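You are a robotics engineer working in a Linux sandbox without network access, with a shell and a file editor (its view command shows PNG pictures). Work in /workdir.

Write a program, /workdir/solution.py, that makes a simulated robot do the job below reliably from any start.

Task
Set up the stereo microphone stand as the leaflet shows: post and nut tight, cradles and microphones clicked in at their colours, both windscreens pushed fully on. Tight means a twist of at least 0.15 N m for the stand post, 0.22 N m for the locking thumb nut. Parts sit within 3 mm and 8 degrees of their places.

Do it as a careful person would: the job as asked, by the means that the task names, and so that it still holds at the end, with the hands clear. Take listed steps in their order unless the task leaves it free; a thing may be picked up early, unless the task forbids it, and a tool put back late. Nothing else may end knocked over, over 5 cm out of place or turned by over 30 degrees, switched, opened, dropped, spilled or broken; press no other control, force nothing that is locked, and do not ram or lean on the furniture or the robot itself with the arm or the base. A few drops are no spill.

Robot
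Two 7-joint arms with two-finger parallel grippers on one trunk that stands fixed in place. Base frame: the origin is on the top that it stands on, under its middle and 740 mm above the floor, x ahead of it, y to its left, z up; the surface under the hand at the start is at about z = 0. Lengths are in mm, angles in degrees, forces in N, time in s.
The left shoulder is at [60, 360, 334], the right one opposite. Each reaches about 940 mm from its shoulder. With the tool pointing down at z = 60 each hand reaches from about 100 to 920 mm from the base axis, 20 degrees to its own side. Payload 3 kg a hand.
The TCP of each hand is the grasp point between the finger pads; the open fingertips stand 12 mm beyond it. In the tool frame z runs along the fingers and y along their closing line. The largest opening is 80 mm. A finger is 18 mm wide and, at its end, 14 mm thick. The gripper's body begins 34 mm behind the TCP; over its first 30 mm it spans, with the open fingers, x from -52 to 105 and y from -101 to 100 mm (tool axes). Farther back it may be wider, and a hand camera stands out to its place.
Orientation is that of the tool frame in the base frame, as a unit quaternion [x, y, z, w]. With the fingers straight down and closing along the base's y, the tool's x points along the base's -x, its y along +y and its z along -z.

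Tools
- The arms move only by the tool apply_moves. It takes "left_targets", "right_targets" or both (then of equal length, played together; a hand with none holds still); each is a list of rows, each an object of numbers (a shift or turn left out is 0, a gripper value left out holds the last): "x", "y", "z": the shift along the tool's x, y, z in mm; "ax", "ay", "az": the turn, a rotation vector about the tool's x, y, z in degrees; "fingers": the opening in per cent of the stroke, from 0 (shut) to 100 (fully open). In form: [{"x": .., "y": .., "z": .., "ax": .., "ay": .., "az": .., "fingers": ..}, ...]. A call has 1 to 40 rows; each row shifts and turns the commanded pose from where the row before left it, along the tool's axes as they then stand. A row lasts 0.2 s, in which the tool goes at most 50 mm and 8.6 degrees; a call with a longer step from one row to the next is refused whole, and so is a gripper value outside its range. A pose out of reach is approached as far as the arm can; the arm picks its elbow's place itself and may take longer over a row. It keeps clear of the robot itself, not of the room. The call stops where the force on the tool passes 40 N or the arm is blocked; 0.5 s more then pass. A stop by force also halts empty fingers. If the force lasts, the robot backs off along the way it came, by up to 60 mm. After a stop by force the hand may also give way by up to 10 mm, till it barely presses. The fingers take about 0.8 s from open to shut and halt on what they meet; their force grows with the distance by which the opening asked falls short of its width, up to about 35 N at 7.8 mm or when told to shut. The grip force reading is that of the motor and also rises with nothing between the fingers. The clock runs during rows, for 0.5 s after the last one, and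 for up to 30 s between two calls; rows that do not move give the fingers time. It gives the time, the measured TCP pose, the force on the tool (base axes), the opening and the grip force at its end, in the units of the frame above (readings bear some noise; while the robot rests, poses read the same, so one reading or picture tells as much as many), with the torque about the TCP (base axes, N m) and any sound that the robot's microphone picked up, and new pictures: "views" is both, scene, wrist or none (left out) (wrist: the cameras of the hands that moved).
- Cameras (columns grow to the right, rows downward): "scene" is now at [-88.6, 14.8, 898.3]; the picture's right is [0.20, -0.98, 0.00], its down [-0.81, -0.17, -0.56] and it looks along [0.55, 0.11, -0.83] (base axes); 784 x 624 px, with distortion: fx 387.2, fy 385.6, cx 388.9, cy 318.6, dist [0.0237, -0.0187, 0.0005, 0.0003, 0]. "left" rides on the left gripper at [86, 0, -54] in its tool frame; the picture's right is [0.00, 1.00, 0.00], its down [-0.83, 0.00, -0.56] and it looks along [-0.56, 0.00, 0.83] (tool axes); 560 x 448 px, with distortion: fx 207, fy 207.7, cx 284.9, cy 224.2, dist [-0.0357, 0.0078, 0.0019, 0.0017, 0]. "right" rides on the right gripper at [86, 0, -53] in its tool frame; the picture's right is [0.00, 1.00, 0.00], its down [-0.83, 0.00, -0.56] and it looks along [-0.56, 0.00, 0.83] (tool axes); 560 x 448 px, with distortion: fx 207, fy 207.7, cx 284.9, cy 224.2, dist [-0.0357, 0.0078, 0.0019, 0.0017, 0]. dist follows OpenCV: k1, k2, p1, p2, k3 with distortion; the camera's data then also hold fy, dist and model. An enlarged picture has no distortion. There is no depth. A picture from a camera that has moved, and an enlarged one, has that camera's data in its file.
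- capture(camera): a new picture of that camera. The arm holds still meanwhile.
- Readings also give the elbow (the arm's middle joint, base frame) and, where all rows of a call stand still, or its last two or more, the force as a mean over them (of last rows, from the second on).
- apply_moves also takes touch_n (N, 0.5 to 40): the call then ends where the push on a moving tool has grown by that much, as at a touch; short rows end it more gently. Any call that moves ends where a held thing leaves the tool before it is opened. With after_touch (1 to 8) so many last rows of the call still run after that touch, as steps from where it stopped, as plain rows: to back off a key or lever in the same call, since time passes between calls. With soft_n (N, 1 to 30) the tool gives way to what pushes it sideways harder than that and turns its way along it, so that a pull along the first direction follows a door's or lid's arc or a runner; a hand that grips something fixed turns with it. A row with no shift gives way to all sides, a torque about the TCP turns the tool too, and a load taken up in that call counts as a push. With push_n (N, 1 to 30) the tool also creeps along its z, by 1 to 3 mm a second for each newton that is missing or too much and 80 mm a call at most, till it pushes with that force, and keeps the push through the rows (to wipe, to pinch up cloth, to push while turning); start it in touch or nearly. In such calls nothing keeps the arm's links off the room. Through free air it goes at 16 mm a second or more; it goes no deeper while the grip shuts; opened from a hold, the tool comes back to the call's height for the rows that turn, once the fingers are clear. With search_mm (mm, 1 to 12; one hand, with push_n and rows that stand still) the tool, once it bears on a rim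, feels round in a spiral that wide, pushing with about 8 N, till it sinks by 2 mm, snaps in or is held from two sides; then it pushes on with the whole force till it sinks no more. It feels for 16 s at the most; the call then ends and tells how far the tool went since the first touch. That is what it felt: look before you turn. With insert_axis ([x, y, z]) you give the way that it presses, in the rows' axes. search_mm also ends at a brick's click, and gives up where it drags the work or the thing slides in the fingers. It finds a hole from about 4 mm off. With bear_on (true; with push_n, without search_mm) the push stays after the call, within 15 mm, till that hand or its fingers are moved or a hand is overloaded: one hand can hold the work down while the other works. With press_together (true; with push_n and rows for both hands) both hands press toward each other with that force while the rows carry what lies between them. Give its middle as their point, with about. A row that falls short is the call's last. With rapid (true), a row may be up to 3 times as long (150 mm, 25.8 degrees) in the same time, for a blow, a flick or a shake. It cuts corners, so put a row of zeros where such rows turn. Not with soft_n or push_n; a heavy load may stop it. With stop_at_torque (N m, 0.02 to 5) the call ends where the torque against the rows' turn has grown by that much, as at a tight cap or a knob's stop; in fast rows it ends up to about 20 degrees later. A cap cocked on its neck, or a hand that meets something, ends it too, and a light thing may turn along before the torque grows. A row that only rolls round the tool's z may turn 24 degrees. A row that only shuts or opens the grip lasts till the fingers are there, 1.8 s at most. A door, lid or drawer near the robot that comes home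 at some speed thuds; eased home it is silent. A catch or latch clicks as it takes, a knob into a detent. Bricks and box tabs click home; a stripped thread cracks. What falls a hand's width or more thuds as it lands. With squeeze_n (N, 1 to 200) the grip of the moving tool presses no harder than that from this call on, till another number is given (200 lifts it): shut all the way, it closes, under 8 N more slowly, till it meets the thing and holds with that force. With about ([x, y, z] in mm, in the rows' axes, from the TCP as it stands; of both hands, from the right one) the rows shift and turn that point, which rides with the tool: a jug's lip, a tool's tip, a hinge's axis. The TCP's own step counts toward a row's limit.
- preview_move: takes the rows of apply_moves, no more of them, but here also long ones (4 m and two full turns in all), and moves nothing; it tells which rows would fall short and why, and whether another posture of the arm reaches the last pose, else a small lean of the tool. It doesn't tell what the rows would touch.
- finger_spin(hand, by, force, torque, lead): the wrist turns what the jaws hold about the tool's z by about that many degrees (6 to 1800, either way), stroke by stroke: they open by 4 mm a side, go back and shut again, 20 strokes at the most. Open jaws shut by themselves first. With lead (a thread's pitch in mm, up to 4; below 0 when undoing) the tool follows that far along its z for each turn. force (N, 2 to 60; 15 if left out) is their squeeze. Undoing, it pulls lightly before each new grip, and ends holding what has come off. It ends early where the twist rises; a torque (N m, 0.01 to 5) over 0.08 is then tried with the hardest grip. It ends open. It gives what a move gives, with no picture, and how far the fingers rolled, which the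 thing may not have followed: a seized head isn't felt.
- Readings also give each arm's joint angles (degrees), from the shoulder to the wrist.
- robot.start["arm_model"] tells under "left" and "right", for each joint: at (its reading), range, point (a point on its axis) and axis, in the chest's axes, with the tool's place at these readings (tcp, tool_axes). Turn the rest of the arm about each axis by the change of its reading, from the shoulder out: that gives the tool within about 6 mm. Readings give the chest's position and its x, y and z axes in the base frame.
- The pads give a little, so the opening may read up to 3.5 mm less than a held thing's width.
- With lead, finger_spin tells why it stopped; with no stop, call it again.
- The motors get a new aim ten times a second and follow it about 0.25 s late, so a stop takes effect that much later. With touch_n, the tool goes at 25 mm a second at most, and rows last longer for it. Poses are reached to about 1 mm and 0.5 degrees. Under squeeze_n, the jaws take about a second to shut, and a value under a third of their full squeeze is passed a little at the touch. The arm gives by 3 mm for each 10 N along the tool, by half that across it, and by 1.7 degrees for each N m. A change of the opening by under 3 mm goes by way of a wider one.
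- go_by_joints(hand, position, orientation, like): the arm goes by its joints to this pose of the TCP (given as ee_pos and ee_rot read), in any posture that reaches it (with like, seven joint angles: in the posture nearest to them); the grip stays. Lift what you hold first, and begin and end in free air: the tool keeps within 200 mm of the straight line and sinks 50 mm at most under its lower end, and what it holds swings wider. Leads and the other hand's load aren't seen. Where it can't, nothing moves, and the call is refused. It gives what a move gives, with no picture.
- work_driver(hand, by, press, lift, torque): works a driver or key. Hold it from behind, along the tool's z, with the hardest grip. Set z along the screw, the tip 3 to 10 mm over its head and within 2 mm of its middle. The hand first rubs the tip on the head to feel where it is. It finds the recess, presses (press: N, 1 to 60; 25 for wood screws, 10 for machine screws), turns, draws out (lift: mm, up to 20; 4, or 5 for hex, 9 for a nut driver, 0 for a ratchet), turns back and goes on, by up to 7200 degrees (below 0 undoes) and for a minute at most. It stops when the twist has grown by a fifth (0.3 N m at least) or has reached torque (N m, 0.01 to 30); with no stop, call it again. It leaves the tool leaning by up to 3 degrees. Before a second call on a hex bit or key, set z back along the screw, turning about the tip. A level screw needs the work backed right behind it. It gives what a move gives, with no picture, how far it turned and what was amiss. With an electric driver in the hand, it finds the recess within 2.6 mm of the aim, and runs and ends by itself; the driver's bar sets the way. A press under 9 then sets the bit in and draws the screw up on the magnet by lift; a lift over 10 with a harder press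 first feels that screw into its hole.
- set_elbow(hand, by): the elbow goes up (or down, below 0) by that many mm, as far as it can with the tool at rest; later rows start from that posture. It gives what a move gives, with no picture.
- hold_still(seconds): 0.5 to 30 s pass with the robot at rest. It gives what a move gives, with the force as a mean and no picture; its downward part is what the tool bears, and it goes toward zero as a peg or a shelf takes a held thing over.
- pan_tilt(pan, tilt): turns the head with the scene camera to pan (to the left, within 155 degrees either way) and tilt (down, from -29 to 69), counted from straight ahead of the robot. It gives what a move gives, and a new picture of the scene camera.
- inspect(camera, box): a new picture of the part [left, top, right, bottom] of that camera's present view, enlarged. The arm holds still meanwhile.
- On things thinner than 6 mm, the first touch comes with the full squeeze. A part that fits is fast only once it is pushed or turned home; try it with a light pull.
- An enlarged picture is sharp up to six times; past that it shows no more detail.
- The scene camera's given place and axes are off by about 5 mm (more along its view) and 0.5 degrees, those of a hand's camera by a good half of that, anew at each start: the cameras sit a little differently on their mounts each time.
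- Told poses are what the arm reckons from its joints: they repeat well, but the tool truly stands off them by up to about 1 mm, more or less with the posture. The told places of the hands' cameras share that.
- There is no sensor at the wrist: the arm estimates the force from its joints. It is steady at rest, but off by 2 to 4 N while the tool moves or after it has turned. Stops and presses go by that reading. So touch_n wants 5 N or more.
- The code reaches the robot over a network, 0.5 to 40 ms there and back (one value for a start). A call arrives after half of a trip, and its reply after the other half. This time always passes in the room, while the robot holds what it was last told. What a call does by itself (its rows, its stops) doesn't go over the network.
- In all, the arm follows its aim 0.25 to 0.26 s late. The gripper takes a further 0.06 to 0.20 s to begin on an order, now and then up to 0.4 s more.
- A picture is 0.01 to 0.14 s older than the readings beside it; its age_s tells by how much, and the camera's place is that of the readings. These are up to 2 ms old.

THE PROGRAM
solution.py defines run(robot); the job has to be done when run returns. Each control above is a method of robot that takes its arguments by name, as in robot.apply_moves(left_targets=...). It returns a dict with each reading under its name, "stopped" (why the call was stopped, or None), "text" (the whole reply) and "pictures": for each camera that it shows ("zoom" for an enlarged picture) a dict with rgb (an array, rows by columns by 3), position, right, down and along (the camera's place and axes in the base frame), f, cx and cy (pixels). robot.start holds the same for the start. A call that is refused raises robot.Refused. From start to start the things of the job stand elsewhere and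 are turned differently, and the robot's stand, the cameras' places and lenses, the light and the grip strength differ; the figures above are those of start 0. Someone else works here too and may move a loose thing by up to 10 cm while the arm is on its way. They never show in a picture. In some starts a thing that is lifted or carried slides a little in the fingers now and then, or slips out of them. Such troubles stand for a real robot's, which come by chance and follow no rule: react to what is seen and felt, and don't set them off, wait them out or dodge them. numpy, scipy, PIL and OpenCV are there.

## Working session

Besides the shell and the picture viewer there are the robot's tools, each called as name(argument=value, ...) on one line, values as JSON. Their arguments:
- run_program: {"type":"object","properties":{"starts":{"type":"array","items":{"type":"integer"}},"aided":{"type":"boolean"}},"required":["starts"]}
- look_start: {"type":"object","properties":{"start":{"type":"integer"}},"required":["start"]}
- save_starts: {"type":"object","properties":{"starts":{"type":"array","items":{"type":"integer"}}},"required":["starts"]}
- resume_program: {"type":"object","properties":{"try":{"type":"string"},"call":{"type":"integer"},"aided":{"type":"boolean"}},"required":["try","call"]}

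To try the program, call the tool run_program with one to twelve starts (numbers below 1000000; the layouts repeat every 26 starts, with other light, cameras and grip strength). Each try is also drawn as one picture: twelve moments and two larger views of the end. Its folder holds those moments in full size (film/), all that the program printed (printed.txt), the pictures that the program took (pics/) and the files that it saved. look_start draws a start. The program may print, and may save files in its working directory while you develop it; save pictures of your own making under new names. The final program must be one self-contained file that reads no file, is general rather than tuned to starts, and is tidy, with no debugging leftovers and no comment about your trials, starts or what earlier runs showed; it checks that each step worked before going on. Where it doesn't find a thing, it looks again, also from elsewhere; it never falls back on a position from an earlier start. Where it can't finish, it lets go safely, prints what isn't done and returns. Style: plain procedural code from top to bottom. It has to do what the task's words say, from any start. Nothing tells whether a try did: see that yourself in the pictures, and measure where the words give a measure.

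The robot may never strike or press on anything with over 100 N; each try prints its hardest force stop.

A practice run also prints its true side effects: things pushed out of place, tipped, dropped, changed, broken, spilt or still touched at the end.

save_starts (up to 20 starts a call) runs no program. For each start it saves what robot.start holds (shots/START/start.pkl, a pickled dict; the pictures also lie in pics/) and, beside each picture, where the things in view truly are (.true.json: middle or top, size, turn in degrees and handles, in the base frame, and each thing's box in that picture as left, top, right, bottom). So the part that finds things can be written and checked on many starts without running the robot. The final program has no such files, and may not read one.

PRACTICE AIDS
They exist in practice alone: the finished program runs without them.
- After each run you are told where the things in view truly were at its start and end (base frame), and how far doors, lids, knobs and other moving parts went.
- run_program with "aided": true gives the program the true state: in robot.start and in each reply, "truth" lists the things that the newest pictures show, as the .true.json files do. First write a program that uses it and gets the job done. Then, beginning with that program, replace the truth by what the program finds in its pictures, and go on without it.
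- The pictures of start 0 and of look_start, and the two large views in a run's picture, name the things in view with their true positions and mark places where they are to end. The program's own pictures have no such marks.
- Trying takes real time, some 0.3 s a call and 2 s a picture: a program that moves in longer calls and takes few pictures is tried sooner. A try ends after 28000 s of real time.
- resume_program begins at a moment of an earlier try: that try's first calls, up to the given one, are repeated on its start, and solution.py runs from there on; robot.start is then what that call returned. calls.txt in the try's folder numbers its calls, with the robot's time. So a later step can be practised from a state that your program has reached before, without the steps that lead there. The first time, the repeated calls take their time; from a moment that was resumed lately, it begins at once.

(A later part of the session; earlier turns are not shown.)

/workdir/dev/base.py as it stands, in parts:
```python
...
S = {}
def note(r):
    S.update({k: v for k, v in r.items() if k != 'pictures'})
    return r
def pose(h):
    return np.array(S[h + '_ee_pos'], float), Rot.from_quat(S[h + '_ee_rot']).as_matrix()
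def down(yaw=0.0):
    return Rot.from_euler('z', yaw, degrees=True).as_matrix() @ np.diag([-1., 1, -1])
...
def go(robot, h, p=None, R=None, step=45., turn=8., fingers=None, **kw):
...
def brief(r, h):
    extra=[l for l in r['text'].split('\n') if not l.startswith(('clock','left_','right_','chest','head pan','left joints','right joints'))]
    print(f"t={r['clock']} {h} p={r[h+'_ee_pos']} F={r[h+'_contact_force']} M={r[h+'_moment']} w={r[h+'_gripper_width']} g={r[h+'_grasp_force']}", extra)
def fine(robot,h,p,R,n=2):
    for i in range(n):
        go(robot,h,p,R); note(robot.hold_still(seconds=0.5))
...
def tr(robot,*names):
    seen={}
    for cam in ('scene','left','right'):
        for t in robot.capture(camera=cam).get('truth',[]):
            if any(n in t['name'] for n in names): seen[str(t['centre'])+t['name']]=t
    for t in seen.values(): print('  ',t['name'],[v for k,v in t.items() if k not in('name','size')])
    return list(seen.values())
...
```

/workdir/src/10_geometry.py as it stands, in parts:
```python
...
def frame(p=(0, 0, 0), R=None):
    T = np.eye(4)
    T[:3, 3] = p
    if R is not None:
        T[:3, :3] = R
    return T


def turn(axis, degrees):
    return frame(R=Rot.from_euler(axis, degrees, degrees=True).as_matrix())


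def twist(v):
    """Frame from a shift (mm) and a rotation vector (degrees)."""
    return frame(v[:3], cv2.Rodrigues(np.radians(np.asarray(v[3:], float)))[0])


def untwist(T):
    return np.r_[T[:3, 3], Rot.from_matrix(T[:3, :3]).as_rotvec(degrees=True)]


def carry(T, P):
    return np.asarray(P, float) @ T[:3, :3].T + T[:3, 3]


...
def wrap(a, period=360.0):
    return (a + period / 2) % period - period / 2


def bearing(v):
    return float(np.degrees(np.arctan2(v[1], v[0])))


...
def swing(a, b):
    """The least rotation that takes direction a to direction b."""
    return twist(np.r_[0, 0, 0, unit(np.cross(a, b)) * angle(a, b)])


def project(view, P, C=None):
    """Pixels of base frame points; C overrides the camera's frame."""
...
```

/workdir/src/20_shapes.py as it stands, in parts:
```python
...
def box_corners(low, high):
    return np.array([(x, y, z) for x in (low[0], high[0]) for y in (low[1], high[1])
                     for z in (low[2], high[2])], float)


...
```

resume_program(try="012_start0", call=279, aided=true)

```text
start 0: the program ran to its end; ended at 909 s after 307 calls; force stops 0; side effects: none; picture: runs/017_start0/film.png
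truly, at the start (base frame, mm): microphone stand foot middle [527.0, 70.0, 30.0], turned -155.0 degrees; damping ring middle [387.0, -8.0, 14.0], turned -93.0 degrees; stereo bar middle [398.0, 300.0, 31.0], turned 90.0 degrees; foam windscreen middle [414.0, -217.0, 32.0], turned 90.0 degrees; foam windscreen middle [414.0, -157.0, 32.0], turned 90.0 degrees; stand post middle [393.0, -90.0, 71.0], turned 90.0 degrees; locking thumb nut middle [588.0, 387.0, 17.0], turned 102.0 degrees; microphone cradle middle [486.0, 442.0, 28.0], turned -60.0 degrees; white banded microphone middle [527.0, -137.0, 24.0], turned -145.0 degrees; microphone cradle middle [490.0, 374.0, 28.0], turned -38.0 degrees; red banded microphone middle [540.0, -214.0, 31.0], turned 90.0 degrees; microphone caddy middle [483.0, -150.0, 19.0], turned 90.0 degrees; bar rest middle [398.0, 300.0, 15.0], turned 90.0 degrees; microphone project board middle [503.0, 70.0, 5.0], turned 90.0 degrees; green patch plug middle [371.0, -371.0, 7.0], turned 71.0 degrees; green patch plug middle [371.0, -419.0, 7.0], turned -71.0 degrees
truly, at the end (base frame, mm): microphone stand foot middle [528.0, 70.0, 30.0], turned -155.0 degrees; damping ring middle [528.0, 70.0, 134.0], turned -11.0 degrees; stereo bar middle [529.0, 69.0, 148.0], turned 85.0 degrees; foam windscreen middle [414.0, -217.0, 32.0], turned 91.0 degrees; foam windscreen middle [607.0, 141.0, 178.0], turned 86.0 degrees; stand post middle [528.0, 70.0, 96.0], turned 90.0 degrees; locking thumb nut middle [528.0, 70.0, 154.0], turned 78.0 degrees; microphone cradle middle [486.0, 442.0, 28.0], turned -60.0 degrees; white banded microphone middle [531.0, -134.0, 24.0], turned -144.0 degrees; microphone cradle middle [535.0, 144.0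, 166.0], turned 85.0 degrees; red banded microphone middle [537.0, 144.0, 180.0], turned 87.0 degrees; microphone project board middle [503.0, 70.0, 5.0], turned 90.0 degrees; bar rest middle [398.0, 300.0, 15.0], turned 90.0 degrees; microphone stand leaflet middle [212.0, 103.0, 133.0], turned 92.0 degrees; microphone caddy middle [483.0, -150.0, 19.0], turned 90.0 degrees
t=467.0 left p=[522.7, 150.6, 207.0] F=[1.8, 0.8, 1.6] M=[0.46, -0.07, 0.0] w=0.0 g=25.7 []
near  [620.8,140.1,179.2][1.4,0.6,0.1]
in  [617.7,140.6,179.7][0.8,1.0,-0.3]
in  [614.7,140.0,179.3][1.8,1.0,0.4]
in  [611.4,140.3,179.0][0.2,1.4,-1.4]
in  [609.0,140.9,179.1][1.0,0.6,-1.3]
  press  9.7 203.0
0 200 y 1 0.9  pop [ 0.5  1.1 -0.2] [ 0.   0.  -0.2] 
  press  snap 8.6 202.6
0 200 y -1 1.8  pop [ 0.6 -1.9 -0.1] [ 1.3  0.5 -0.1] 
  press  snap 7.1 203.0
0 200 z 1 2.1  pop [ 0.8  0.  -1.4] [-0.9 -0.6  1.1] 
  press  snap 7.3 202.9
0 200 z -1 2.4  pop [0.1 0.  2.6] [ 0.   0.2 -2.6] 
  press  snap 7.2 202.9
  press  7.8 202.9
1 200 y 1 2.7  [ 0.4  1.4 -0.1] [-0.4 -6.5  1.1] 
  press  8.3 203.1
1 200 y -1 2.7  [-1.  -1.5  0.4] [ 0.8  4.3 -0.4] 
  press  8.0 203.2
1 200 z 1 2.7  [-0.1 -0.2 -0.6] [-0.3 -0.1  4.3] 
  press  10.4 203.2
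1 200 z -1 2.7  [ 0.  -0.4  0.4] [ 0.3 -1.  -5.2] 
squeeze  35.5 4.0
0 2 y 1 0.3  pop [-0.3  1.1 -0.2] [ 0.  0. -0.] 
  press  snap 7.4 202.7
0 2 y -1 1.2  pop [ 0.4 -2.  -0.2] [0.4 0.7 0.1] 
  press  snap 7.6 202.9
0 2 z 1 2.7  [ 0.2  0.2 -0.9] [-0.7 -0.1  2.2] 
  press  9.2 203.0
0 2 z -1 2.1  pop [0.  0.1 2.2] [-0.9  0.6 -1.4] 
  press  snap 9.0 203.0
open  [608.4,140.6,179.0][0.5,0.9,0.2]
   stereo bar [[529.0, 69.0, 148.0], 85.0, 0, [138.0, 158.0]]
   foam windscreen [[414.0, -217.0, 32.0], 91.0, 90, [12.0, 52.0]]
   foam windscreen [[607.0, 141.0, 178.0], 86.0, 95, [156.0, 201.0]]
   stand post [[528.0, 70.0, 96.0], 90.0, 0, [39.0, 153.0]]
   red banded microphone [[537.0, 144.0, 180.0], 87.0, 11, [168.0, 191.0]]
```

```bash
cd /workdir && cp dev/base.py solution.py && cat >> solution.py <<'EOF'
def run(robot):
    note(robot.start); h='right'
    p,R=pose(h); go(robot,h,p+[30,0,0],R); go(robot,h,p+[30,0,110],R); go(robot,h,[520,-400,300],R)
    h='left'
    def m(rows,**kw):
        r=note(robot.apply_moves(**{h+'_targets':rows},**kw))
        return ''.join(l[6:] for l in r['text'].split('\n') if 'heard' in l)
    go(robot,h,[pose(h)[0][0],pose(h)[0][1],300],down(-90)); go(robot,h,[560,60,300],down(-90),fingers=60); m([{}]*5)
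    L=[]; c=np.zeros(3); p0,R=pose(h)
    def step(d,n,tag,still=0):
        nonlocal c
        d=np.array(d,float); c=c+d; e=R.T@d/n
        m([dict(x=float(e[0]),y=float(e[1]),z=float(e[2]))]*n+[{}]*still); L.append((tag,c.copy(),pose(h)[0]-p0,S[h+'_joint angles'],S[h+'_contact_force']))
    rng=np.random.default_rng(0)
    for k in range(4):
        step(np.r_[rng.uniform(-30,30,2),0]-c,3,'far'); step([0,0,-30]-c,2,'in')
        for i in range(4): step([0,0,0],1,'still')
        step([0,0,-12],(2,4,8,16)[k],'down')
        for i in range(2): step([0,0,0],1,'still')
        for i in range(3): step([.3*(-1)**k,0,0] if k<2 else [0,.3*(-1)**k,0],1,'nudge')
        for i in range(4): step([0,0,-2],2,'d2')
    pickle.dump(L,open('fine.pkl','wb'))
    go(robot,h,[527.6,69.8,230],R,fingers=60); go(robot,h,[527.6,69.8,175],R); go(robot,h,[527.6,69.8,163],R); m([{'fingers':0},{},{},{}])
    tr(robot,'stereo','post','nut','foot')
    o=[]
    for i in range(16):
        s=m([{'az':.5},{},{},{}]); Rn=pose(h)[1]
        o.append(f"{np.degrees(np.arctan2(Rn[1,0],Rn[0,0]))-90:.1f}:{S[h+'_moment'][2]}{s}")
    print(' '.join(o)); tr(robot,'stereo','post','nut','foot'); o=[]
    for i in range(16):
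        s=m([{'az':-.5},{},{},{}]); Rn=pose(h)[1]
        o.append(f"{np.degrees(np.arctan2(Rn[1,0],Rn[0,0]))-90:.1f}:{S[h+'_moment'][2]}{s}")
    print(' '.join(o)); tr(robot,'stereo','post','nut','foot'); o=[]
    for i in range(16):
        s=m([{'az':.5},{},{},{}]); Rn=pose(h)[1]
        o.append(f"{np.degrees(np.arctan2(Rn[1,0],Rn[0,0]))-90:.1f}:{S[h+'_moment'][2]}{s}")
    print(' '.join(o)); tr(robot,'stereo','post','nut','foot')
EOF
```

```text
(no output)
```

resume_program(try="012_start0", call=279, aided=true)

```text
start 0: the program ran to its end; ended at 598 s after 134 calls; force stops 0; side effects: sp nut is still touched; sp screen2 is still touched; picture: runs/018_start0/film.png
truly, at the start (base frame, mm): microphone stand foot middle [527.0, 70.0, 30.0], turned -155.0 degrees; damping ring middle [387.0, -8.0, 14.0], turned -93.0 degrees; stereo bar middle [398.0, 300.0, 31.0], turned 90.0 degrees; foam windscreen middle [414.0, -217.0, 32.0], turned 90.0 degrees; foam windscreen middle [414.0, -157.0, 32.0], turned 90.0 degrees; stand post middle [393.0, -90.0, 71.0], turned 90.0 degrees; locking thumb nut middle [588.0, 387.0, 17.0], turned 102.0 degrees; microphone cradle middle [486.0, 442.0, 28.0], turned -60.0 degrees; white banded microphone middle [527.0, -137.0, 24.0], turned -145.0 degrees; microphone cradle middle [490.0, 374.0, 28.0], turned -38.0 degrees; red banded microphone middle [540.0, -214.0, 31.0], turned 90.0 degrees; microphone caddy middle [483.0, -150.0, 19.0], turned 90.0 degrees; bar rest middle [398.0, 300.0, 15.0], turned 90.0 degrees; microphone project board middle [503.0, 70.0, 5.0], turned 90.0 degrees; green patch plug middle [371.0, -371.0, 7.0], turned 71.0 degrees; green patch plug middle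 [371.0, -419.0, 7.0], turned -71.0 degrees
truly, at the end (base frame, mm): microphone stand foot middle [528.0, 70.0, 30.0], turned -156.0 degrees; stereo bar middle [528.0, 70.0, 148.0], turned 83.0 degrees; foam windscreen middle [414.0, -217.0, 32.0], turned 91.0 degrees; foam windscreen middle [521.0, -400.0, 301.0], turned 88.0 degrees; stand post middle [528.0, 70.0, 96.0], turned 89.0 degrees; locking thumb nut middle [528.0, 70.0, 154.0], turned 70.0 degrees; microphone cradle middle [486.0, 442.0, 28.0], turned -60.0 degrees; white banded microphone middle [531.0, -134.0, 24.0], turned -144.0 degrees; microphone cradle middle [538.0, 144.0, 166.0], turned 83.0 degrees; red banded microphone middle [540.0, 144.0, 180.0], turned 83.0 degrees; microphone project board middle [503.0, 70.0, 5.0], turned 90.0 degrees; microphone caddy middle [483.0, -150.0, 19.0], turned 90.0 degrees; bar rest middle [398.0, 300.0, 15.0], turned 90.0 degrees; microphone stand leaflet middle [212.0, 103.0, 133.0], turned 92.0 degrees; green patch plug middle [371.0, -419.0, 7.0], turned -71.0 degrees; green patch plug middle [371.0, -371.0, 7.0], turned 71.0 degrees
   microphone stand foot [[527.0, 70.0, 30.0], -155.0, 0, [9.0, 51.0]]
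   stereo bar [[528.0, 70.0, 148.0], 86.0, 0, [138.0, 158.0]]
   stand post [[527.0, 70.0, 96.0], 90.0, 0, [39.0, 153.0]]
   locking thumb nut [[527.0, 70.0, 154.0], 78.0, 0, [146.0, 162.0]]
0.0:-0.04 -0.2:0.09 -1.0:0.06 -1.5:0.23 -2.1:0.1 -2.3:0.12 -2.9:0.04 -3.5:0.05 -4.0:0.13 -4.2:0.2 -4.8:0.08 -5.3:0.14 -5.9:0.19 -6.3:0.28 -6.9:0.18 -7.4:0.19
   microphone stand foot [[528.0, 70.0, 30.0], -156.0, 0, [9.0, 51.0]]
   stereo bar [[528.0, 70.0, 148.0], 83.0, 0, [138.0, 158.0]]
   stand post [[528.0, 70.0, 96.0], 89.0, 0, [39.0, 153.0]]
   locking thumb nut [[528.0, 70.0, 154.0], 71.0, 0, [146.0, 162.0]]
-7.3:-0.05 -7.0:-0.22 -6.6:-0.26 -6.2:-0.27 -5.7:-0.48 -5.2:-0.31 -4.8:-0.37 -3.9:-0.3 -3.6:-0.27 -3.3:-0.3 -2.4:-0.27 -2.1:-0.27 -1.8:-0.27 -0.9:-0.28 -0.6:-0.27 -0.2:-0.36
   microphone stand foot [[528.0, 70.0, 30.0], -156.0, 0, [9.0, 51.0]]
   stereo bar [[528.0, 70.0, 148.0], 86.0, 0, [138.0, 158.0]]
   stand post [[528.0, 70.0, 96.0], 90.0, 0, [39.0, 153.0]]
   locking thumb nut [[528.0, 70.0, 154.0], 76.0, 0, [146.0, 162.0]]
-0.2:-0.33 -0.3:-0.07 -1.0:-0.04 -1.6:0.02 -1.8:0.0 -2.4:-0.11 -3.0:-0.03 -3.5:0.0 -3.7:-0.03 -4.3:0.28 -4.8:0.24 -5.4:0.13 -5.9:0.07 -6.3:0.13 -6.9:0.12 -7.4:0.06
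   microphone stand foot [[528.0, 70.0, 30.0], -156.0, 0, [9.0, 51.0]]
   stereo bar [[528.0, 70.0, 148.0], 83.0, 0, [138.0, 158.0]]
   stand post [[528.0, 70.0, 96.0], 89.0, 0, [39.0, 153.0]]
   locking thumb nut [[528.0, 70.0, 154.0], 70.0, 0, [146.0, 162.0]]
```

```bash
cd /workdir && python3 -c "
import pickle,numpy as np
L=pickle.load(open('runs/018_start0/fine.pkl','rb'))
o=''
for t,c,p,j,f in L:
    if t=='far': o+='\n'
    o+=t[0:2]+str((p-c).round(1).tolist()).replace(' ','')+' '
print(o)
"
cp dev/base.py solution.py && cat >> solution.py <<'EOF'
def run(robot):
    note(robot.start); h='right'
    p,R=pose(h); go(robot,h,p+[30,0,0],R); go(robot,h,p+[30,0,110],R); go(robot,h,[520,-400,300],R)
    h='left'
    def m(rows,**kw):
        r=note(robot.apply_moves(**{h+'_targets':rows},**kw))
        return ''.join(l[6:] for l in r['text'].split('\n') if 'heard' in l)
    R=down(-90)
    go(robot,h,[pose(h)[0][0],pose(h)[0][1],300],R)
    go(robot,h,[527.6,69.8,260],R,fingers=60); go(robot,h,[527.6,69.8,175],R); go(robot,h,[527.6,69.8,163],R)
    print([note(robot.hold_still(seconds=0.5))[h+'_moment'][2] for i in range(8)])
    print([note(robot.hold_still(seconds=3))[h+'_moment'][2] for i in range(4)])
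    print([k for k in robot.preview_move(left_targets=[{}])])
    def yaws():
        T={t['name'].split()[-1]:int(t['yaw']) for t in robot.capture(camera=h)['truth']}
        return [T.get(k) for k in ('foot','post','bar','nut')]
    def sweep(d,n,k=8):
        o=[]
        for i in range(n):
            s=m([{'az':d/2}]*2); M=np.mean([note(robot.hold_still(seconds=0.5))[h+'_moment'][2] for i in range(k)]); Rn=pose(h)[1]
            o.append(f"{np.degrees(np.arctan2(Rn[1,0],Rn[0,0]))-90:.0f}:{M:.2f}{s}"+(str(yaws()).replace(' ','') if i%3==2 else ''))
        print(' '.join(o))
    sweep(2,3); sweep(-2,3)
    m([{'fingers':0},{},{},{}])
    sweep(1.5,18); sweep(-1.5,15)
EOF
```

```text
fa[-0.0,0.0,-0.1] in[-0.3,0.7,0.3] st[-0.4,0.3,0.5] st[-0.4,0.3,0.4] st[-0.4,0.3,0.5] st[-0.4,0.3,0.5] do[-0.2,0.4,0.1] st[-0.1,0.4,0.5] st[-0.1,0.4,0.5] nu[-0.4,0.4,0.4] nu[-0.7,0.4,0.4] nu[0.1,0.7,0.5] d2[0.1,-0.3,-0.4] d2[0.1,-0.4,-0.2] d2[-0.1,-0.2,0.7] d2[0.2,-0.4,0.6] 
fa[-0.1,-0.5,0.1] in[0.0,0.3,0.5] st[-0.2,0.2,0.5] st[-0.1,0.2,0.5] st[-0.2,0.2,0.5] st[-0.2,0.2,0.5] do[0.0,0.2,0.1] st[0.1,0.2,0.4] st[0.1,0.2,0.4] nu[0.4,0.2,0.4] nu[-0.5,-0.3,0.5] nu[-0.2,-0.2,0.3] d2[0.0,0.1,-0.1] d2[-0.3,0.1,0.8] d2[-0.1,-0.1,0.7] d2[-0.2,0.1,0.3] 
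fa[-0.5,-0.1,0.6] in[-0.5,0.3,-0.1] st[-0.4,0.4,0.2] st[-0.4,0.4,0.2] st[-0.4,0.4,0.2] st[-0.4,0.4,0.2] do[-0.4,-0.3,0.3] st[-0.4,-0.3,0.4] st[-0.4,-0.3,0.4] nu[-0.4,-0.7,0.4] nu[-0.4,0.2,0.4] nu[-0.5,-0.2,0.3] d2[-0.5,-0.2,-0.0] d2[-0.4,0.1,1.1] d2[-0.3,0.0,0.7] d2[-0.4,0.0,0.6] 
fa[-0.6,0.2,0.6] in[-0.7,-0.1,0.7] st[-0.8,0.0,0.9] st[-0.8,0.0,0.9] st[-0.8,0.0,0.9] st[-0.8,0.0,0.9] do[-0.6,0.1,1.2] st[-0.6,0.0,1.4] st[-0.6,0.0,1.4] nu[-0.6,0.3,1.4] nu[-0.6,0.6,1.4] nu[-0.3,-0.1,1.1] d2[-0.5,0.0,0.8] d2[-0.4,0.1,1.7] d2[-0.5,-0.1,1.4] d2[-0.4,0.1,1.3] 
```

resume_program(try="012_start0", call=279, aided=true)

```text
start 0: the program ran to its end; ended at 852 s after 385 calls; force stops 0; side effects: sp nut is still touched; sp screen2 is still touched; picture: runs/019_start0/film.png
truly, at the start (base frame, mm): microphone stand foot middle [527.0, 70.0, 30.0], turned -155.0 degrees; damping ring middle [387.0, -8.0, 14.0], turned -93.0 degrees; stereo bar middle [398.0, 300.0, 31.0], turned 90.0 degrees; foam windscreen middle [414.0, -217.0, 32.0], turned 90.0 degrees; foam windscreen middle [414.0, -157.0, 32.0], turned 90.0 degrees; stand post middle [393.0, -90.0, 71.0], turned 90.0 degrees; locking thumb nut middle [588.0, 387.0, 17.0], turned 102.0 degrees; microphone cradle middle [486.0, 442.0, 28.0], turned -60.0 degrees; white banded microphone middle [527.0, -137.0, 24.0], turned -145.0 degrees; microphone cradle middle [490.0, 374.0, 28.0], turned -38.0 degrees; red banded microphone middle [540.0, -214.0, 31.0], turned 90.0 degrees; microphone caddy middle [483.0, -150.0, 19.0], turned 90.0 degrees; bar rest middle [398.0, 300.0, 15.0], turned 90.0 degrees; microphone project board middle [503.0, 70.0, 5.0], turned 90.0 degrees; green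 patch plug middle [371.0, -371.0, 7.0], turned 71.0 degrees; green patch plug middle [371.0, -419.0, 7.0], turned -71.0 degrees
truly, at the end (base frame, mm): microphone stand foot middle [527.0, 70.0, 30.0], turned -158.0 degrees; stereo bar middle [528.0, 69.0, 148.0], turned 87.0 degrees; foam windscreen middle [414.0, -217.0, 32.0], turned 91.0 degrees; foam windscreen middle [521.0, -400.0, 301.0], turned 88.0 degrees; stand post middle [527.0, 70.0, 96.0], turned 93.0 degrees; locking thumb nut middle [527.0, 70.0, 154.0], turned 71.0 degrees; microphone cradle middle [486.0, 442.0, 28.0], turned -60.0 degrees; white banded microphone middle [531.0, -134.0, 24.0], turned -144.0 degrees; microphone cradle middle [533.0, 144.0, 166.0], turned 87.0 degrees; red banded microphone middle [535.0, 144.0, 180.0], turned 87.0 degrees; microphone project board middle [503.0, 70.0, 5.0], turned 90.0 degrees; microphone caddy middle [483.0, -150.0, 19.0], turned 90.0 degrees; bar rest middle [398.0, 300.0, 15.0], turned 90.0 degrees; microphone stand leaflet middle [212.0, 103.0, 133.0], turned 92.0 degrees; green patch plug middle [371.0, -419.0, 7.0], turned -71.0 degrees; green patch plug middle [371.0, -371.0, 7.0], turned 71.0 degrees
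[-0.07, -0.07, -0.09, -0.13, -0.11, -0.06, -0.09, -0.12]
[-0.3, -0.21, -0.22, -0.17]
['stopped', 'text', 'every row is in reach', 'truth', 'pictures']
-2:-0.13 -4:-0.07 -6:-0.23[-155,90,86,78]
-4:-0.17 -2:-0.16 0:-0.19[-155,90,86,78]
-1:0.12 -3:-0.10 -4:-0.04[-156,90,85,74] -6:-0.01 -7:0.12 -9:0.17[-156,89,83,69] -10:0.08 -12:0.08 -13:0.10[-157,88,81,65] -15:0.05 -16:0.11 -18:0.13[-158,88,80,63] -19:0.14 -21:0.08 -22:0.14[-158,87,79,61] -23:0.07 -25:-0.05 -27:0.01[-158,87,79,60]
-26:-0.25 -24:-0.13 -23:-0.17[-158,87,79,62] -21:-0.15 -20:-0.23 -18:-0.25[-158,87,80,62] -17:-0.13 -15:-0.12 -14:-0.26[-158,87,80,63] -12:-0.29 -11:-0.29 -9:-0.21[-158,90,83,67] -8:-0.06 -6:-0.35 -5:-0.22[-158,93,87,71]
```

```bash
cd /workdir && grep -n -i "spin" runs/012_start0/calls.txt | cut -c1-200; grep -h -i -E "roll|twist" runs/0{09,10,11,12}_start0/printed.txt | cut -c1-600; ls runs/012_start0; sed -n 140,150p runs/012_start0/calls.txt | cut -c1-150
```

```text
37:37 73.8 s finger_spin
42:42 118.4 s finger_spin
143:143 283.9 s finger_spin
144:144 331.5 s finger_spin
t=73.8 right p=[526.8, 69.7, 124.3] F=[1.7, 2.4, 0.4] M=[-0.46, -0.24, -0.51] w=35.8 g=0.1 ['fingers rolled: 720.0', 'strokes: 5']
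t=118.4 right p=[527.0, 70.0, 122.6] F=[-0.5, -1.1, -0.4] M=[0.27, 0.11, -0.14] w=36.4 g=0.0 ['fingers rolled: 364.0', 'strokes: 5', 'stopped: the twist at the wrist rose to the torque asked for']
t=283.9 left p=[526.4, 69.5, 165.2] F=[1.7, 2.2, -0.2] M=[-0.29, 0.12, -0.17] w=47.6 g=0.0 ['fingers rolled: 1040.0', 'strokes: 7']
t=331.5 left p=[526.2, 70.2, 162.6] F=[2.8, -0.4, -0.4] M=[-0.04, 0.16, -0.17] w=47.6 g=0.1 ['fingers rolled: 419.0', 'strokes: 5', 'stopped: the twist at the wrist rose to the torque asked for']
calls.txt
film
film.png
pics
printed.txt
solution.py
140 217.3 s capture
141 217.3 s capture
142 217.4 s capture
143 283.9 s finger_spin
144 331.5 s finger_spin
145 332.5 s apply_moves
146 332.5 s capture
147 332.6 s capture
148 332.6 s capture
149 335.1 s apply_moves
150 336.4 s apply_moves
```

```bash
cd /workdir && cut -c1-330 runs/011_start0/printed.txt | head -60
```

```text
t=331.5 left p=[526.2, 70.2, 162.6] F=[2.8, -0.4, -0.4] M=[-0.04, 0.16, -0.17] w=47.6 g=0.1 ['fingers rolled: 419.0', 'strokes: 5', 'stopped: the twist at the wrist rose to the torque asked for']
   microphone stand foot [[527.0, 70.0, 30.0], -155.0, 0, [9.0, 51.0]]
   damping ring [[527.0, 70.0, 134.0], -8.0, 0, [129.0, 138.0]]
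   stereo bar [[528.0, 69.0, 148.0], 88.0, 0, [138.0, 158.0]]
   stand post [[527.0, 70.0, 96.0], 90.0, 0, [39.0, 153.0]]
   locking thumb nut [[527.0, 70.0, 154.0], 78.0, 0, [146.0, 162.0]]
t=339.1 left p=[489.7, 374.5, 38.0] F=[1.5, 1.3, 1.0] M=[-0.12, 0.0, -0.04] w=26.6 g=35.1 []
t=341.6 left p=[490.0, 373.5, 230.3] F=[3.0, 1.3, -1.7] M=[-0.07, 0.29, -0.32] w=26.6 g=35.2 []
191.4:-0.4 190.4:-0.3 189.5:-0.2 188.3:-0.7 187.2:-1.1 186.2:1.3 185.9:2.8 184.7:3.0 183.5:0.6 182.6:-0.1 181.5:-1.0 180.3:-0.5 179.2:-0.6 178.3:-0.7 177.1:-0.7 176.4:0.9 176.3:2.2 175.5:2.8['heard: snap'] 175.5:5.5 175.5:7.8 175.5:11.0 175.4:13.3 175.4:15.5 175.3:17.7 175.4:20.1
t=375.9 left p=[530.4, 144.1, 175.4] F=[-6.7, 3.1, 20.1] M=[-0.05, 0.07, -0.53] w=26.6 g=34.8 []
t=377.4 left p=[530.3, 144.0, 175.3] F=[0.6, -0.9, -1.3] M=[0.26, -0.1, -0.09] w=47.6 g=0.0 []
   microphone cradle [[486.0, 442.0, 28.0], -60.0, 0, [9.0, 47.0]]
   microphone cradle [[531.0, 144.0, 166.0], 87.0, 0, [147.0, 185.0]]
t=386.8 left p=[486.4, 442.3, 37.8] F=[0.6, 1.5, 1.5] M=[-0.24, 0.13, -0.09] w=26.6 g=35.2 []
t=389.4 left p=[485.3, 441.8, 229.5] F=[2.4, 0.7, -0.6] M=[-0.16, 0.15, -0.33] w=26.6 g=34.9 []
191.2:1.2 190.1:0.4 189.1:1.2 187.8:1.0 187.0:1.0 186.9:3.1 186.8:4.7 186.7:6.9 186.8:9.1 186.8:9.2 186.7:11.0 186.7:11.7 186.6:13.3 186.5:14.8 186.5:17.2 186.4:19.2 186.5:20.2 186.5:22.4
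t=416.3 left p=[526.9, -6.7, 186.5] F=[0.7, 1.6, 22.4] M=[0.06, 0.26, -0.12] w=26.6 g=35.2 []
t=418.4 left p=[526.7, -6.7, 186.9] F=[0.2, 0.1, -1.8] M=[0.02, -0.06, -0.24] w=47.6 g=0.0 ['heard: thud']
   microphone cradle [[566.0, -14.0, 25.0], 114.0, 90, [9.0, 41.0]]
   microphone cradle [[531.0, 144.0, 166.0], 88.0, 0, [147.0, 185.0]]
t=427.7 right p=[508.6, -213.3, 30.6] F=[0.9, 0.9, 1.2] M=[0.0, -0.03, -0.06] w=26.8 g=35.4 []
t=431.0 right p=[509.3, -213.9, 240.4] F=[0.4, 0.3, -3.9] M=[-0.33, -0.24, -0.26] w=26.8 g=34.8 []
   red banded microphone [[527.0, 146.0, 210.0], 86.0, 17, [183.0, 237.0]]
201.6:5.1 201.3:6.0 198.6:3.9 198.4:5.1 198.4:6.6 198.3:8.7 198.1:10.4 198.1:11.5 198.0:13.1 198.0:14.7 197.8:16.1 197.8:15.8 197.7:17.1 197.6:18.9 197.5:20.9 197.6:23.0 197.4:24.9
t=454.9 right p=[501.1, 146.9, 197.4] F=[-2.9, -0.5, 24.9] M=[-0.91, -0.52, -0.32] w=26.8 g=35.1 []
   red banded microphone [[335.0, 154.0, 60.0], 29.0, 75, [-2.0, 123.0]]
```

```bash
cd /workdir && cp dev/base.py solution.py && cat >> solution.py <<'EOF'
def run(robot):
    note(robot.start); h='left'
    def yaws():
        T={t['name'].split()[-1]:int(t['yaw']) for c in (h,'scene') for t in robot.capture(camera=c)['truth']}
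        return [T.get(k) for k in ('foot','post','bar','nut')]
    print(yaws())
    for tq in (0.22,0.3,0.4,0.5,0.65,0.9,1.3):
        r=note(robot.finger_spin(hand=h,by=120,force=20,lead=1.5,torque=tq)); print(tq,yaws(),end=' '); brief(r,h)
EOF
```

```text
(no output)
```

resume_program(try="012_start0", call=144, aided=true)

```text
start 0: the program ran to its end; ended at 454 s after 23 calls; force stops 0; side effects: none; picture: runs/020_start0/film.png
truly, at the start (base frame, mm): microphone stand foot middle [527.0, 70.0, 30.0], turned -155.0 degrees; damping ring middle [387.0, -8.0, 14.0], turned -93.0 degrees; stereo bar middle [398.0, 300.0, 31.0], turned 90.0 degrees; foam windscreen middle [414.0, -217.0, 32.0], turned 90.0 degrees; foam windscreen middle [414.0, -157.0, 32.0], turned 90.0 degrees; stand post middle [393.0, -90.0, 71.0], turned 90.0 degrees; locking thumb nut middle [588.0, 387.0, 17.0], turned 102.0 degrees; microphone cradle middle [486.0, 442.0, 28.0], turned -60.0 degrees; white banded microphone middle [527.0, -137.0, 24.0], turned -145.0 degrees; microphone cradle middle [490.0, 374.0, 28.0], turned -38.0 degrees; red banded microphone middle [540.0, -214.0, 31.0], turned 90.0 degrees; microphone caddy middle [483.0, -150.0, 19.0], turned 90.0 degrees; bar rest middle [398.0, 300.0, 15.0], turned 90.0 degrees; microphone project board middle [503.0, 70.0, 5.0], turned 90.0 degrees; green patch plug middle [371.0, -371.0, 7.0], turned 71.0 degrees; green patch plug middle [371.0, -419.0, 7.0], turned -71.0 degrees
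truly, at the end (base frame, mm): microphone stand foot middle [527.0, 70.0, 30.0], turned -155.0 degrees; damping ring middle [527.0, 70.0, 134.0], turned -10.0 degrees; stereo bar middle [527.0, 69.0, 148.0], turned 87.0 degrees; foam windscreen middle [414.0, -217.0, 32.0], turned 90.0 degrees; foam windscreen middle [414.0, -157.0, 32.0], turned 90.0 degrees; stand post middle [527.0, 70.0, 96.0], turned 90.0 degrees; locking thumb nut middle [527.0, 70.0, 154.0], turned 74.0 degrees; microphone cradle middle [486.0, 442.0, 28.0], turned -60.0 degrees; white banded microphone middle [527.0, -137.0, 24.0], turned -145.0 degrees; microphone cradle middle [490.0, 374.0, 28.0], turned -38.0 degrees; red banded microphone middle [540.0, -214.0, 31.0], turned 90.0 degrees; microphone project board middle [503.0, 70.0, 5.0], turned 90.0 degrees; microphone caddy middle [483.0, -150.0, 19.0], turned 90.0 degrees; bar rest middle [398.0, 300.0, 15.0], turned 90.0 degrees; microphone stand leaflet middle [212.0, 103.0, 133.0], turned 92.0 degrees; green patch plug middle [371.0, -371.0, 7.0], turned 71.0 degrees
[-155, 90, 88, 78]
0.22 [-155, 90, 88, 78] t=344.8 left p=[526.1, 69.7, 162.5] F=[2.2, 0.4, -1.9] M=[0.07, -0.02, -0.16] w=47.6 g=0.1 ['fingers rolled: 0.0', 'strokes: 2', 'stopped: the twist at the wrist rose to the torque asked for']
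0.3 [-155, 90, 88, 77] t=357.7 left p=[526.1, 69.7, 162.5] F=[1.6, 1.3, 0.8] M=[-0.12, 0.1, -0.19] w=47.6 g=0.0 ['fingers rolled: 1.0', 'strokes: 2', 'stopped: the twist at the wrist rose to the torque asked for']
0.4 [-155, 90, 88, 76] t=367.7 left p=[527.6, 69.7, 162.4] F=[0.7, 1.9, -0.3] M=[-0.28, -0.01, -0.19] w=47.7 g=0.0 ['fingers rolled: 120.0', 'strokes: 2']
0.5 [-155, 90, 88, 76] t=385.1 left p=[526.1, 70.1, 162.6] F=[1.9, -0.7, 0.4] M=[-0.07, 0.16, -0.14] w=47.6 g=0.1 ['fingers rolled: 120.0', 'strokes: 2']
0.65 [-155, 90, 87, 75] t=408.9 left p=[526.0, 70.0, 162.8] F=[-0.2, 1.0, 0.4] M=[-0.26, -0.1, -0.13] w=47.7 g=0.0 ['fingers rolled: 120.0', 'strokes: 2']
0.9 [-155, 90, 87, 75] t=432.0 left p=[526.1, 69.8, 163.0] F=[1.1, 1.7, 0.3] M=[-0.12, -0.02, -0.13] w=47.6 g=0.0 ['fingers rolled: 120.0', 'strokes: 2']
1.3 [-155, 90, 87, 74] t=454.3 left p=[526.1, 70.4, 163.2] F=[1.5, -0.5, 0.1] M=[-0.04, 0.1, -0.18] w=47.7 g=0.1 ['fingers rolled: 120.0', 'strokes: 2']
```

```bash
cd /workdir && cat runs/007_start0/pics/011_zoom.json | head -c 700; echo; cat runs/007_start0/pics/009_left.json | head -c 500; echo; grep -h -o "heard[^]]*" runs/*/printed.txt | sort | uniq -c; cut -c1-400 runs/010_start0/printed.txt | tail -8
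cat > src/00_head.py <<'EOF'
"""Sets up the stereo microphone stand in the leaflet's order.

Lengths are in mm, angles in degrees, and a frame is a 4 x 4 matrix. Parts are found by
their colours and measured by fitting their edges to enlarged pictures.
"""
import re
from itertools import product
from types import SimpleNamespace

import cv2
import numpy as np
from numpy.linalg import inv, norm
from scipy.spatial import ConvexHull
from scipy.spatial.transform import Rotation as Rot

UP = np.array([0.0, 0.0, 1.0])
SIDE = {'left': 1, 'right': -1}
STROKE = 80.0
BOARD_TOP = 9.0


class Setback(Exception):
    """A step did not work out and may be tried again."""


EOF
cat > src/50_arms.py <<'EOF'
# ------------------------------------------------------------ moving the arms

def call(job, control, **arguments):
    """Use one of the robot's controls, and keep its readings and the clips' sounds."""
    try:
        reply = getattr(job.robot, control)(**arguments)
    except job.robot.Refused as refusal:
        raise Setback(f'{control} was refused: {refusal}')
    job.readings.update({k: v for k, v in reply.items() if k.startswith(tuple(SIDE))})
    for line in re.findall(r'heard:.*', reply['text']):
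        job.sounds += re.findall(r'snap|click|pop', line)
    return reply


def tool(job, hand):
    return frame(job.readings[hand + '_ee_pos'] + job.offset[hand],
                 Rot.from_quat(job.readings[hand + '_ee_rot']).as_matrix())


def width(job, hand):
    return job.readings[hand + '_gripper_width']


def downward(point, yaw):
    """A tool frame with the fingers straight down."""
    return frame(point) @ turn('z', yaw) @ turn('y', 180)


def yaw_of(T):
    return bearing(-(swing(T[:3, 2], -UP) @ T)[:3, 0])


def from_shoulder(job, hand, point):
    return np.asarray(point)[:2] - job.robot.start['arm_model'][hand]['point'][0][:2]


def heading(job, hand, point):
    return bearing(from_shoulder(job, hand, point))


def wrist_angle(job, hand, T):
    """About what the last joint reads at this tool frame; its range's middle is -45."""
    return wrap(SIDE[hand] * (yaw_of(T) - heading(job, hand, T[:3, 3])) + 45) - 45


def way(A, B, pace, swivel=0.0):
    """Frames, a row apart, that lead straight from A to B, swivelling about the vertical."""
    rest = untwist(inv(turn('z', swivel) @ A) @ B)[3:]
    shift = B[:3, 3] - A[:3, 3]
    n = int(max(norm(shift) / pace, (abs(swivel) + norm(rest)) / min(8.3, pace))) + 1
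    return [frame(A[:3, 3] + t * shift,
                  (turn('z', t * swivel) @ A @ twist(np.r_[0, 0, 0, t * rest]))[:3, :3])
            for t in np.arange(1, n + 1) / n]


def play(job, hand, frames, opening=None, rest=0, **options):
    """Lead the commanded pose through these frames, then rest for some rows."""
    steps = [untwist(inv(A) @ B) for A, B in zip([job.aim[hand]] + frames, frames)]
    rows = [dict(zip(('x', 'y', 'z', 'ax', 'ay', 'az'), step.tolist())) for step in steps]
    rows += [{} for _ in range(rest)]
    if opening is not None:
        rows[0]['fingers'] = float(np.clip(100 * opening / STROKE, 0, 100))
    for i in range(0, len(rows), 40):
        reply = call(job, 'apply_moves', **{hand + '_targets': rows[i:i + 40]}, **options)
        if reply['stopped']:
            job.aim[hand] = tool(job, hand)
            raise Setback(f'the {hand} arm stopped: {reply["stopped"]}')
    if frames:
        job.aim[hand] = frames[-1]


def glide(job, hand, T, pace=45.0, swivel=0.0, **options):
    """Go straight to T through free air, and learn what the arm falls short by."""
    play(job, hand, way(job.aim[hand], T, pace, swivel), **options)
    miss = untwist(inv(T) @ tool(job, hand))
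    job.aim[hand] = T @ twist(miss * (0.4 if norm(miss) < 1.5 else 1.0))
    if norm(miss) > 8:
        raise Setback(f'the {hand} arm does not reach {T[:3, 3].round()}')


def settle(job, hand, T):
    """Go to T as exactly as the arm can."""
    for _ in range(5):
        glide(job, hand, T, pace=6.0, rest=1)
        if norm(tool(job, hand)[:3, 3] - T[:3, 3]) < 0.45:
            return


def set_fingers(job, hand, opening):
    play(job, hand, [], opening=opening, rest=3)
    if norm(tool(job, hand)[:3, 3] - job.aim[hand][:3, 3]) > 1.2:
        job.aim[hand] = tool(job, hand)


def swivel_to(job, hand, T):
    """The turn about the vertical to T that keeps the last joint within its range."""
    A = job.aim[hand]
    roll = wrist_angle(job, hand, T) - job.readings[hand + '_joint angles'][6]
    rough = SIDE[hand] * roll + heading(job, hand, T[:3, 3]) - heading(job, hand, A[:3, 3])
    return rough + wrap(yaw_of(T) - yaw_of(A) - rough)


EOF
cat > src/55_cameras.py <<'EOF'
# ------------------------------------------------------------ taking pictures

def told_view(picture):
    axes = np.array([picture['right'], picture['down'], picture['along']]).T
    return dict(C=frame(picture['position'], Rot.from_matrix(axes).as_matrix()),
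                f=picture['f'], fy=picture.get('fy', picture['f']), cx=picture['cx'],
                cy=picture['cy'], dist=picture.get('dist'), rgb=picture['rgb'], screens=[])


EOF
cat > dev/collect.py <<'EOF'
import pickle
def zoom0(job,cam,P,half):
    lens=job.lens[cam]; C=lens['C'] if cam=='scene' else tool(job,cam)@job.mount[cam]
    u=project(lens,np.array(P)+box_corners(-np.array(half),np.array(half)),C); H,W=lens['rgb'].shape[:2]
    lo,hi=u.min(0),u.max(0); c=(lo+hi)/2; k=np.clip(((hi-lo)/(W,H)).max(),1/6,1)/2; hw=k*np.array([W,H]); c=np.clip(c,hw,(W,H)-hw)
    r=call(job,'inspect',camera=cam,box=[int(v) for v in np.r_[c-hw,c+hw]])
    return r['pictures']['zoom']
def run(robot):
    job=SimpleNamespace(robot=robot,readings=dict(robot.start),sounds=[],offset={h:np.zeros(3) for h in SIDE})
    job.aim={h:tool(job,h) for h in SIDE}; job.lens={c:told_view(p) for c,p in robot.start['pictures'].items()}
    job.mount={h:inv(tool(job,h))@job.lens[h]['C'] for h in SIDE}; D=[]
    def to(h,T,**k): glide(job,h,T,swivel=swivel_to(job,h,T),**k)
    def park(h):
        p=(450,440*SIDE[h],330); to(h,downward(p,heading(job,h,p)))
    def snap(tag,cam,P,half): D.append((tag,cam,None if cam=='scene' else tool(job,cam),None if cam=='scene' else width(job,cam),zoom0(job,cam,P,half)))
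    for h in SIDE: park(h)
    r=call(job,'pan_tilt',pan=0,tilt=56); T=[t for t in r['truth'] if 'size' in t]; D.append(('all','scene',None,None,r['pictures']['scene']))
    get=lambda n:[np.array(t['centre']) for t in T if n in t['name']]
    B=get('caddy')[0]+(20,220,0)
    for y in (270,0,-270): snap('survey','scene',B+(0,y,10),(200,170,20))
    F=get('foot')[0]+(0,0,12)
    for h,names in (('left',('stereo bar','cradle','nut','ring')),('right',('post','banded','foam'))):
        hd=heading(job,h,F); s=SIDE[h]
        for i,(j,pitch,off) in enumerate(((0,0,(10,0,150)),(70,20,(0,0,90)),(-30,-12,(20,25,110)),(-130,15,(0,0,90)))):
            to(h,downward(F,hd+s*j)@turn('y',pitch)@frame(-np.array(off)),rest=2)
            if i==0:
                for g in (-1,1): snap('finger',h,carry(tool(job,h),(0,g*50,-4)),(10,14,14))
            snap('foot',h,F,(70,70,10) if i==0 else (22,22,14))
        glide(job,h,downward(np.r_[job.aim[h][:2,3],190],yaw_of(job.aim[h])))
        for n in names:
            for P in get(n)[:1 if n=='foam' else 2]:
                to(h,downward(np.r_[P[:2],190],heading(job,h,P))@frame((-30,0,0)),rest=2); snap(n,h,P,(85,85,10) if n!='post' else (40,40,60))
        park(h)
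    pickle.dump((T,D),open('data.pkl','wb'))
EOF
cat src/00_head.py src/10_geometry.py src/20_shapes.py src/50_arms.py src/55_cameras.py dev/collect.py > solution.py; python3 -c "import solution"
```

```text
{"position": [455.6, 387.5, 124.9], "right": [0.0088, 1.0, -0.0003], "down": [0.4379, -0.0035, 0.899], "along": [0.899, -0.0081, -0.4379], "f": 1233.8, "cx": 277.1, "cy": 517.7, "age_s": 0.037}
{"position": [455.6, 387.5, 124.9], "right": [0.0088, 1.0, -0.0004], "down": [0.438, -0.0034, 0.899], "along": [0.899, -0.0081, -0.438], "f": 207.0, "cx": 284.9, "cy": 224.2, "fy": 207.7, "dist": [-0.0357, 0.0078, 0.0019, 0.0017, 0], "model": "radial", "age_s": 0.04}
      1 heard: pop [0.37, 0.17, -0.17
      1 heard: pop;585 [0.1, -0.2, 0.2
      2 heard: snap'
      2 heard: thud'
t=217.2 left p=[526.6, 69.9, 168.7] F=[-1.5, 2.8, 9.2] M=[-0.1, -0.05, -0.18] w=30.4 g=34.6 []
   locking thumb nut [[527.0, 70.0, 160.0], 102.0, 0, [152.0, 168.0]]
t=283.9 left p=[526.4, 69.5, 165.2] F=[1.7, 2.2, -0.2] M=[-0.29, 0.12, -0.17] w=47.6 g=0.0 ['fingers rolled: 1040.0', 'strokes: 7']
   microphone stand foot [[527.0, 70.0, 30.0], -155.0, 0, [9.0, 51.0]]
   damping ring [[528.0, 70.0, 134.0], -7.0, 0, [129.0, 138.0]]
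   stereo bar [[528.0, 69.0, 148.0], 90.0, 0, [138.0, 158.0]]
   stand post [[527.0, 70.0, 96.0], 91.0, 0, [39.0, 153.0]]
   locking thumb nut [[527.0, 70.0, 156.0], 145.0, 0, [148.0, 164.0]]
```

run_program(starts=[30], aided=true)

```text
start 30: the program ran to its end; ended at 60 s after 48 calls; force stops 0; side effects: none; picture: runs/021_start30/film.png
truly, at the start (base frame, mm): microphone stand foot middle [502.0, 67.0, 30.0], turned -110.0 degrees; damping ring middle [603.0, 333.0, 14.0], turned -61.0 degrees; stereo bar middle [400.0, 282.0, 31.0], turned 90.0 degrees; foam windscreen middle [415.0, -235.0, 32.0], turned 90.0 degrees; foam windscreen middle [415.0, -175.0, 32.0], turned 90.0 degrees; stand post middle [394.0, -108.0, 71.0], turned 90.0 degrees; locking thumb nut middle [575.0, 274.0, 17.0], turned -45.0 degrees; microphone cradle middle [467.0, 321.0, 28.0], turned 179.0 degrees; white banded microphone middle [530.0, -163.0, 24.0], turned 39.0 degrees; microphone cradle middle [467.0, 253.0, 28.0], turned 164.0 degrees; red banded microphone middle [565.0, -340.0, 19.0], turned -27.0 degrees; microphone caddy middle [484.0, -168.0, 19.0], turned 90.0 degrees; microphone project board middle [504.0, 52.0, 5.0], turned 90.0 degrees; bar rest middle [400.0, 282.0, 15.0], turned 90.0 degrees; green patch plug middle [371.0, -371.0, 7.0], turned 71.0 degrees; green patch plug middle [371.0, -419.0, 7.0], turned -71.0 degrees
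truly, at the end (base frame, mm): microphone stand foot middle [502.0, 67.0, 30.0], turned -110.0 degrees; damping ring middle [603.0, 333.0, 14.0], turned -61.0 degrees; stereo bar middle [400.0, 282.0, 31.0], turned 90.0 degrees; foam windscreen middle [415.0, -235.0, 32.0], turned 90.0 degrees; foam windscreen middle [415.0, -175.0, 32.0], turned 90.0 degrees; stand post middle [394.0, -108.0, 71.0], turned 90.0 degrees; locking thumb nut middle [575.0, 274.0, 17.0], turned -45.0 degrees; microphone cradle middle [467.0, 321.0, 28.0], turned 179.0 degrees; white banded microphone middle [530.0, -163.0, 24.0], turned 39.0 degrees; microphone cradle middle [467.0, 253.0, 28.0], turned 164.0 degrees; red banded microphone middle [565.0, -340.0, 19.0], turned -27.0 degrees; green patch plug middle [371.0, -419.0, 7.0], turned -71.0 degrees; green patch plug middle [371.0, -371.0, 7.0], turned 71.0 degrees; bar rest middle [400.0, 282.0, 15.0], turned 90.0 degrees; green synthesiser lead middle [262.0, -395.0, 3.0]; microphone caddy middle [484.0, -168.0, 19.0], turned 90.0 degrees
```

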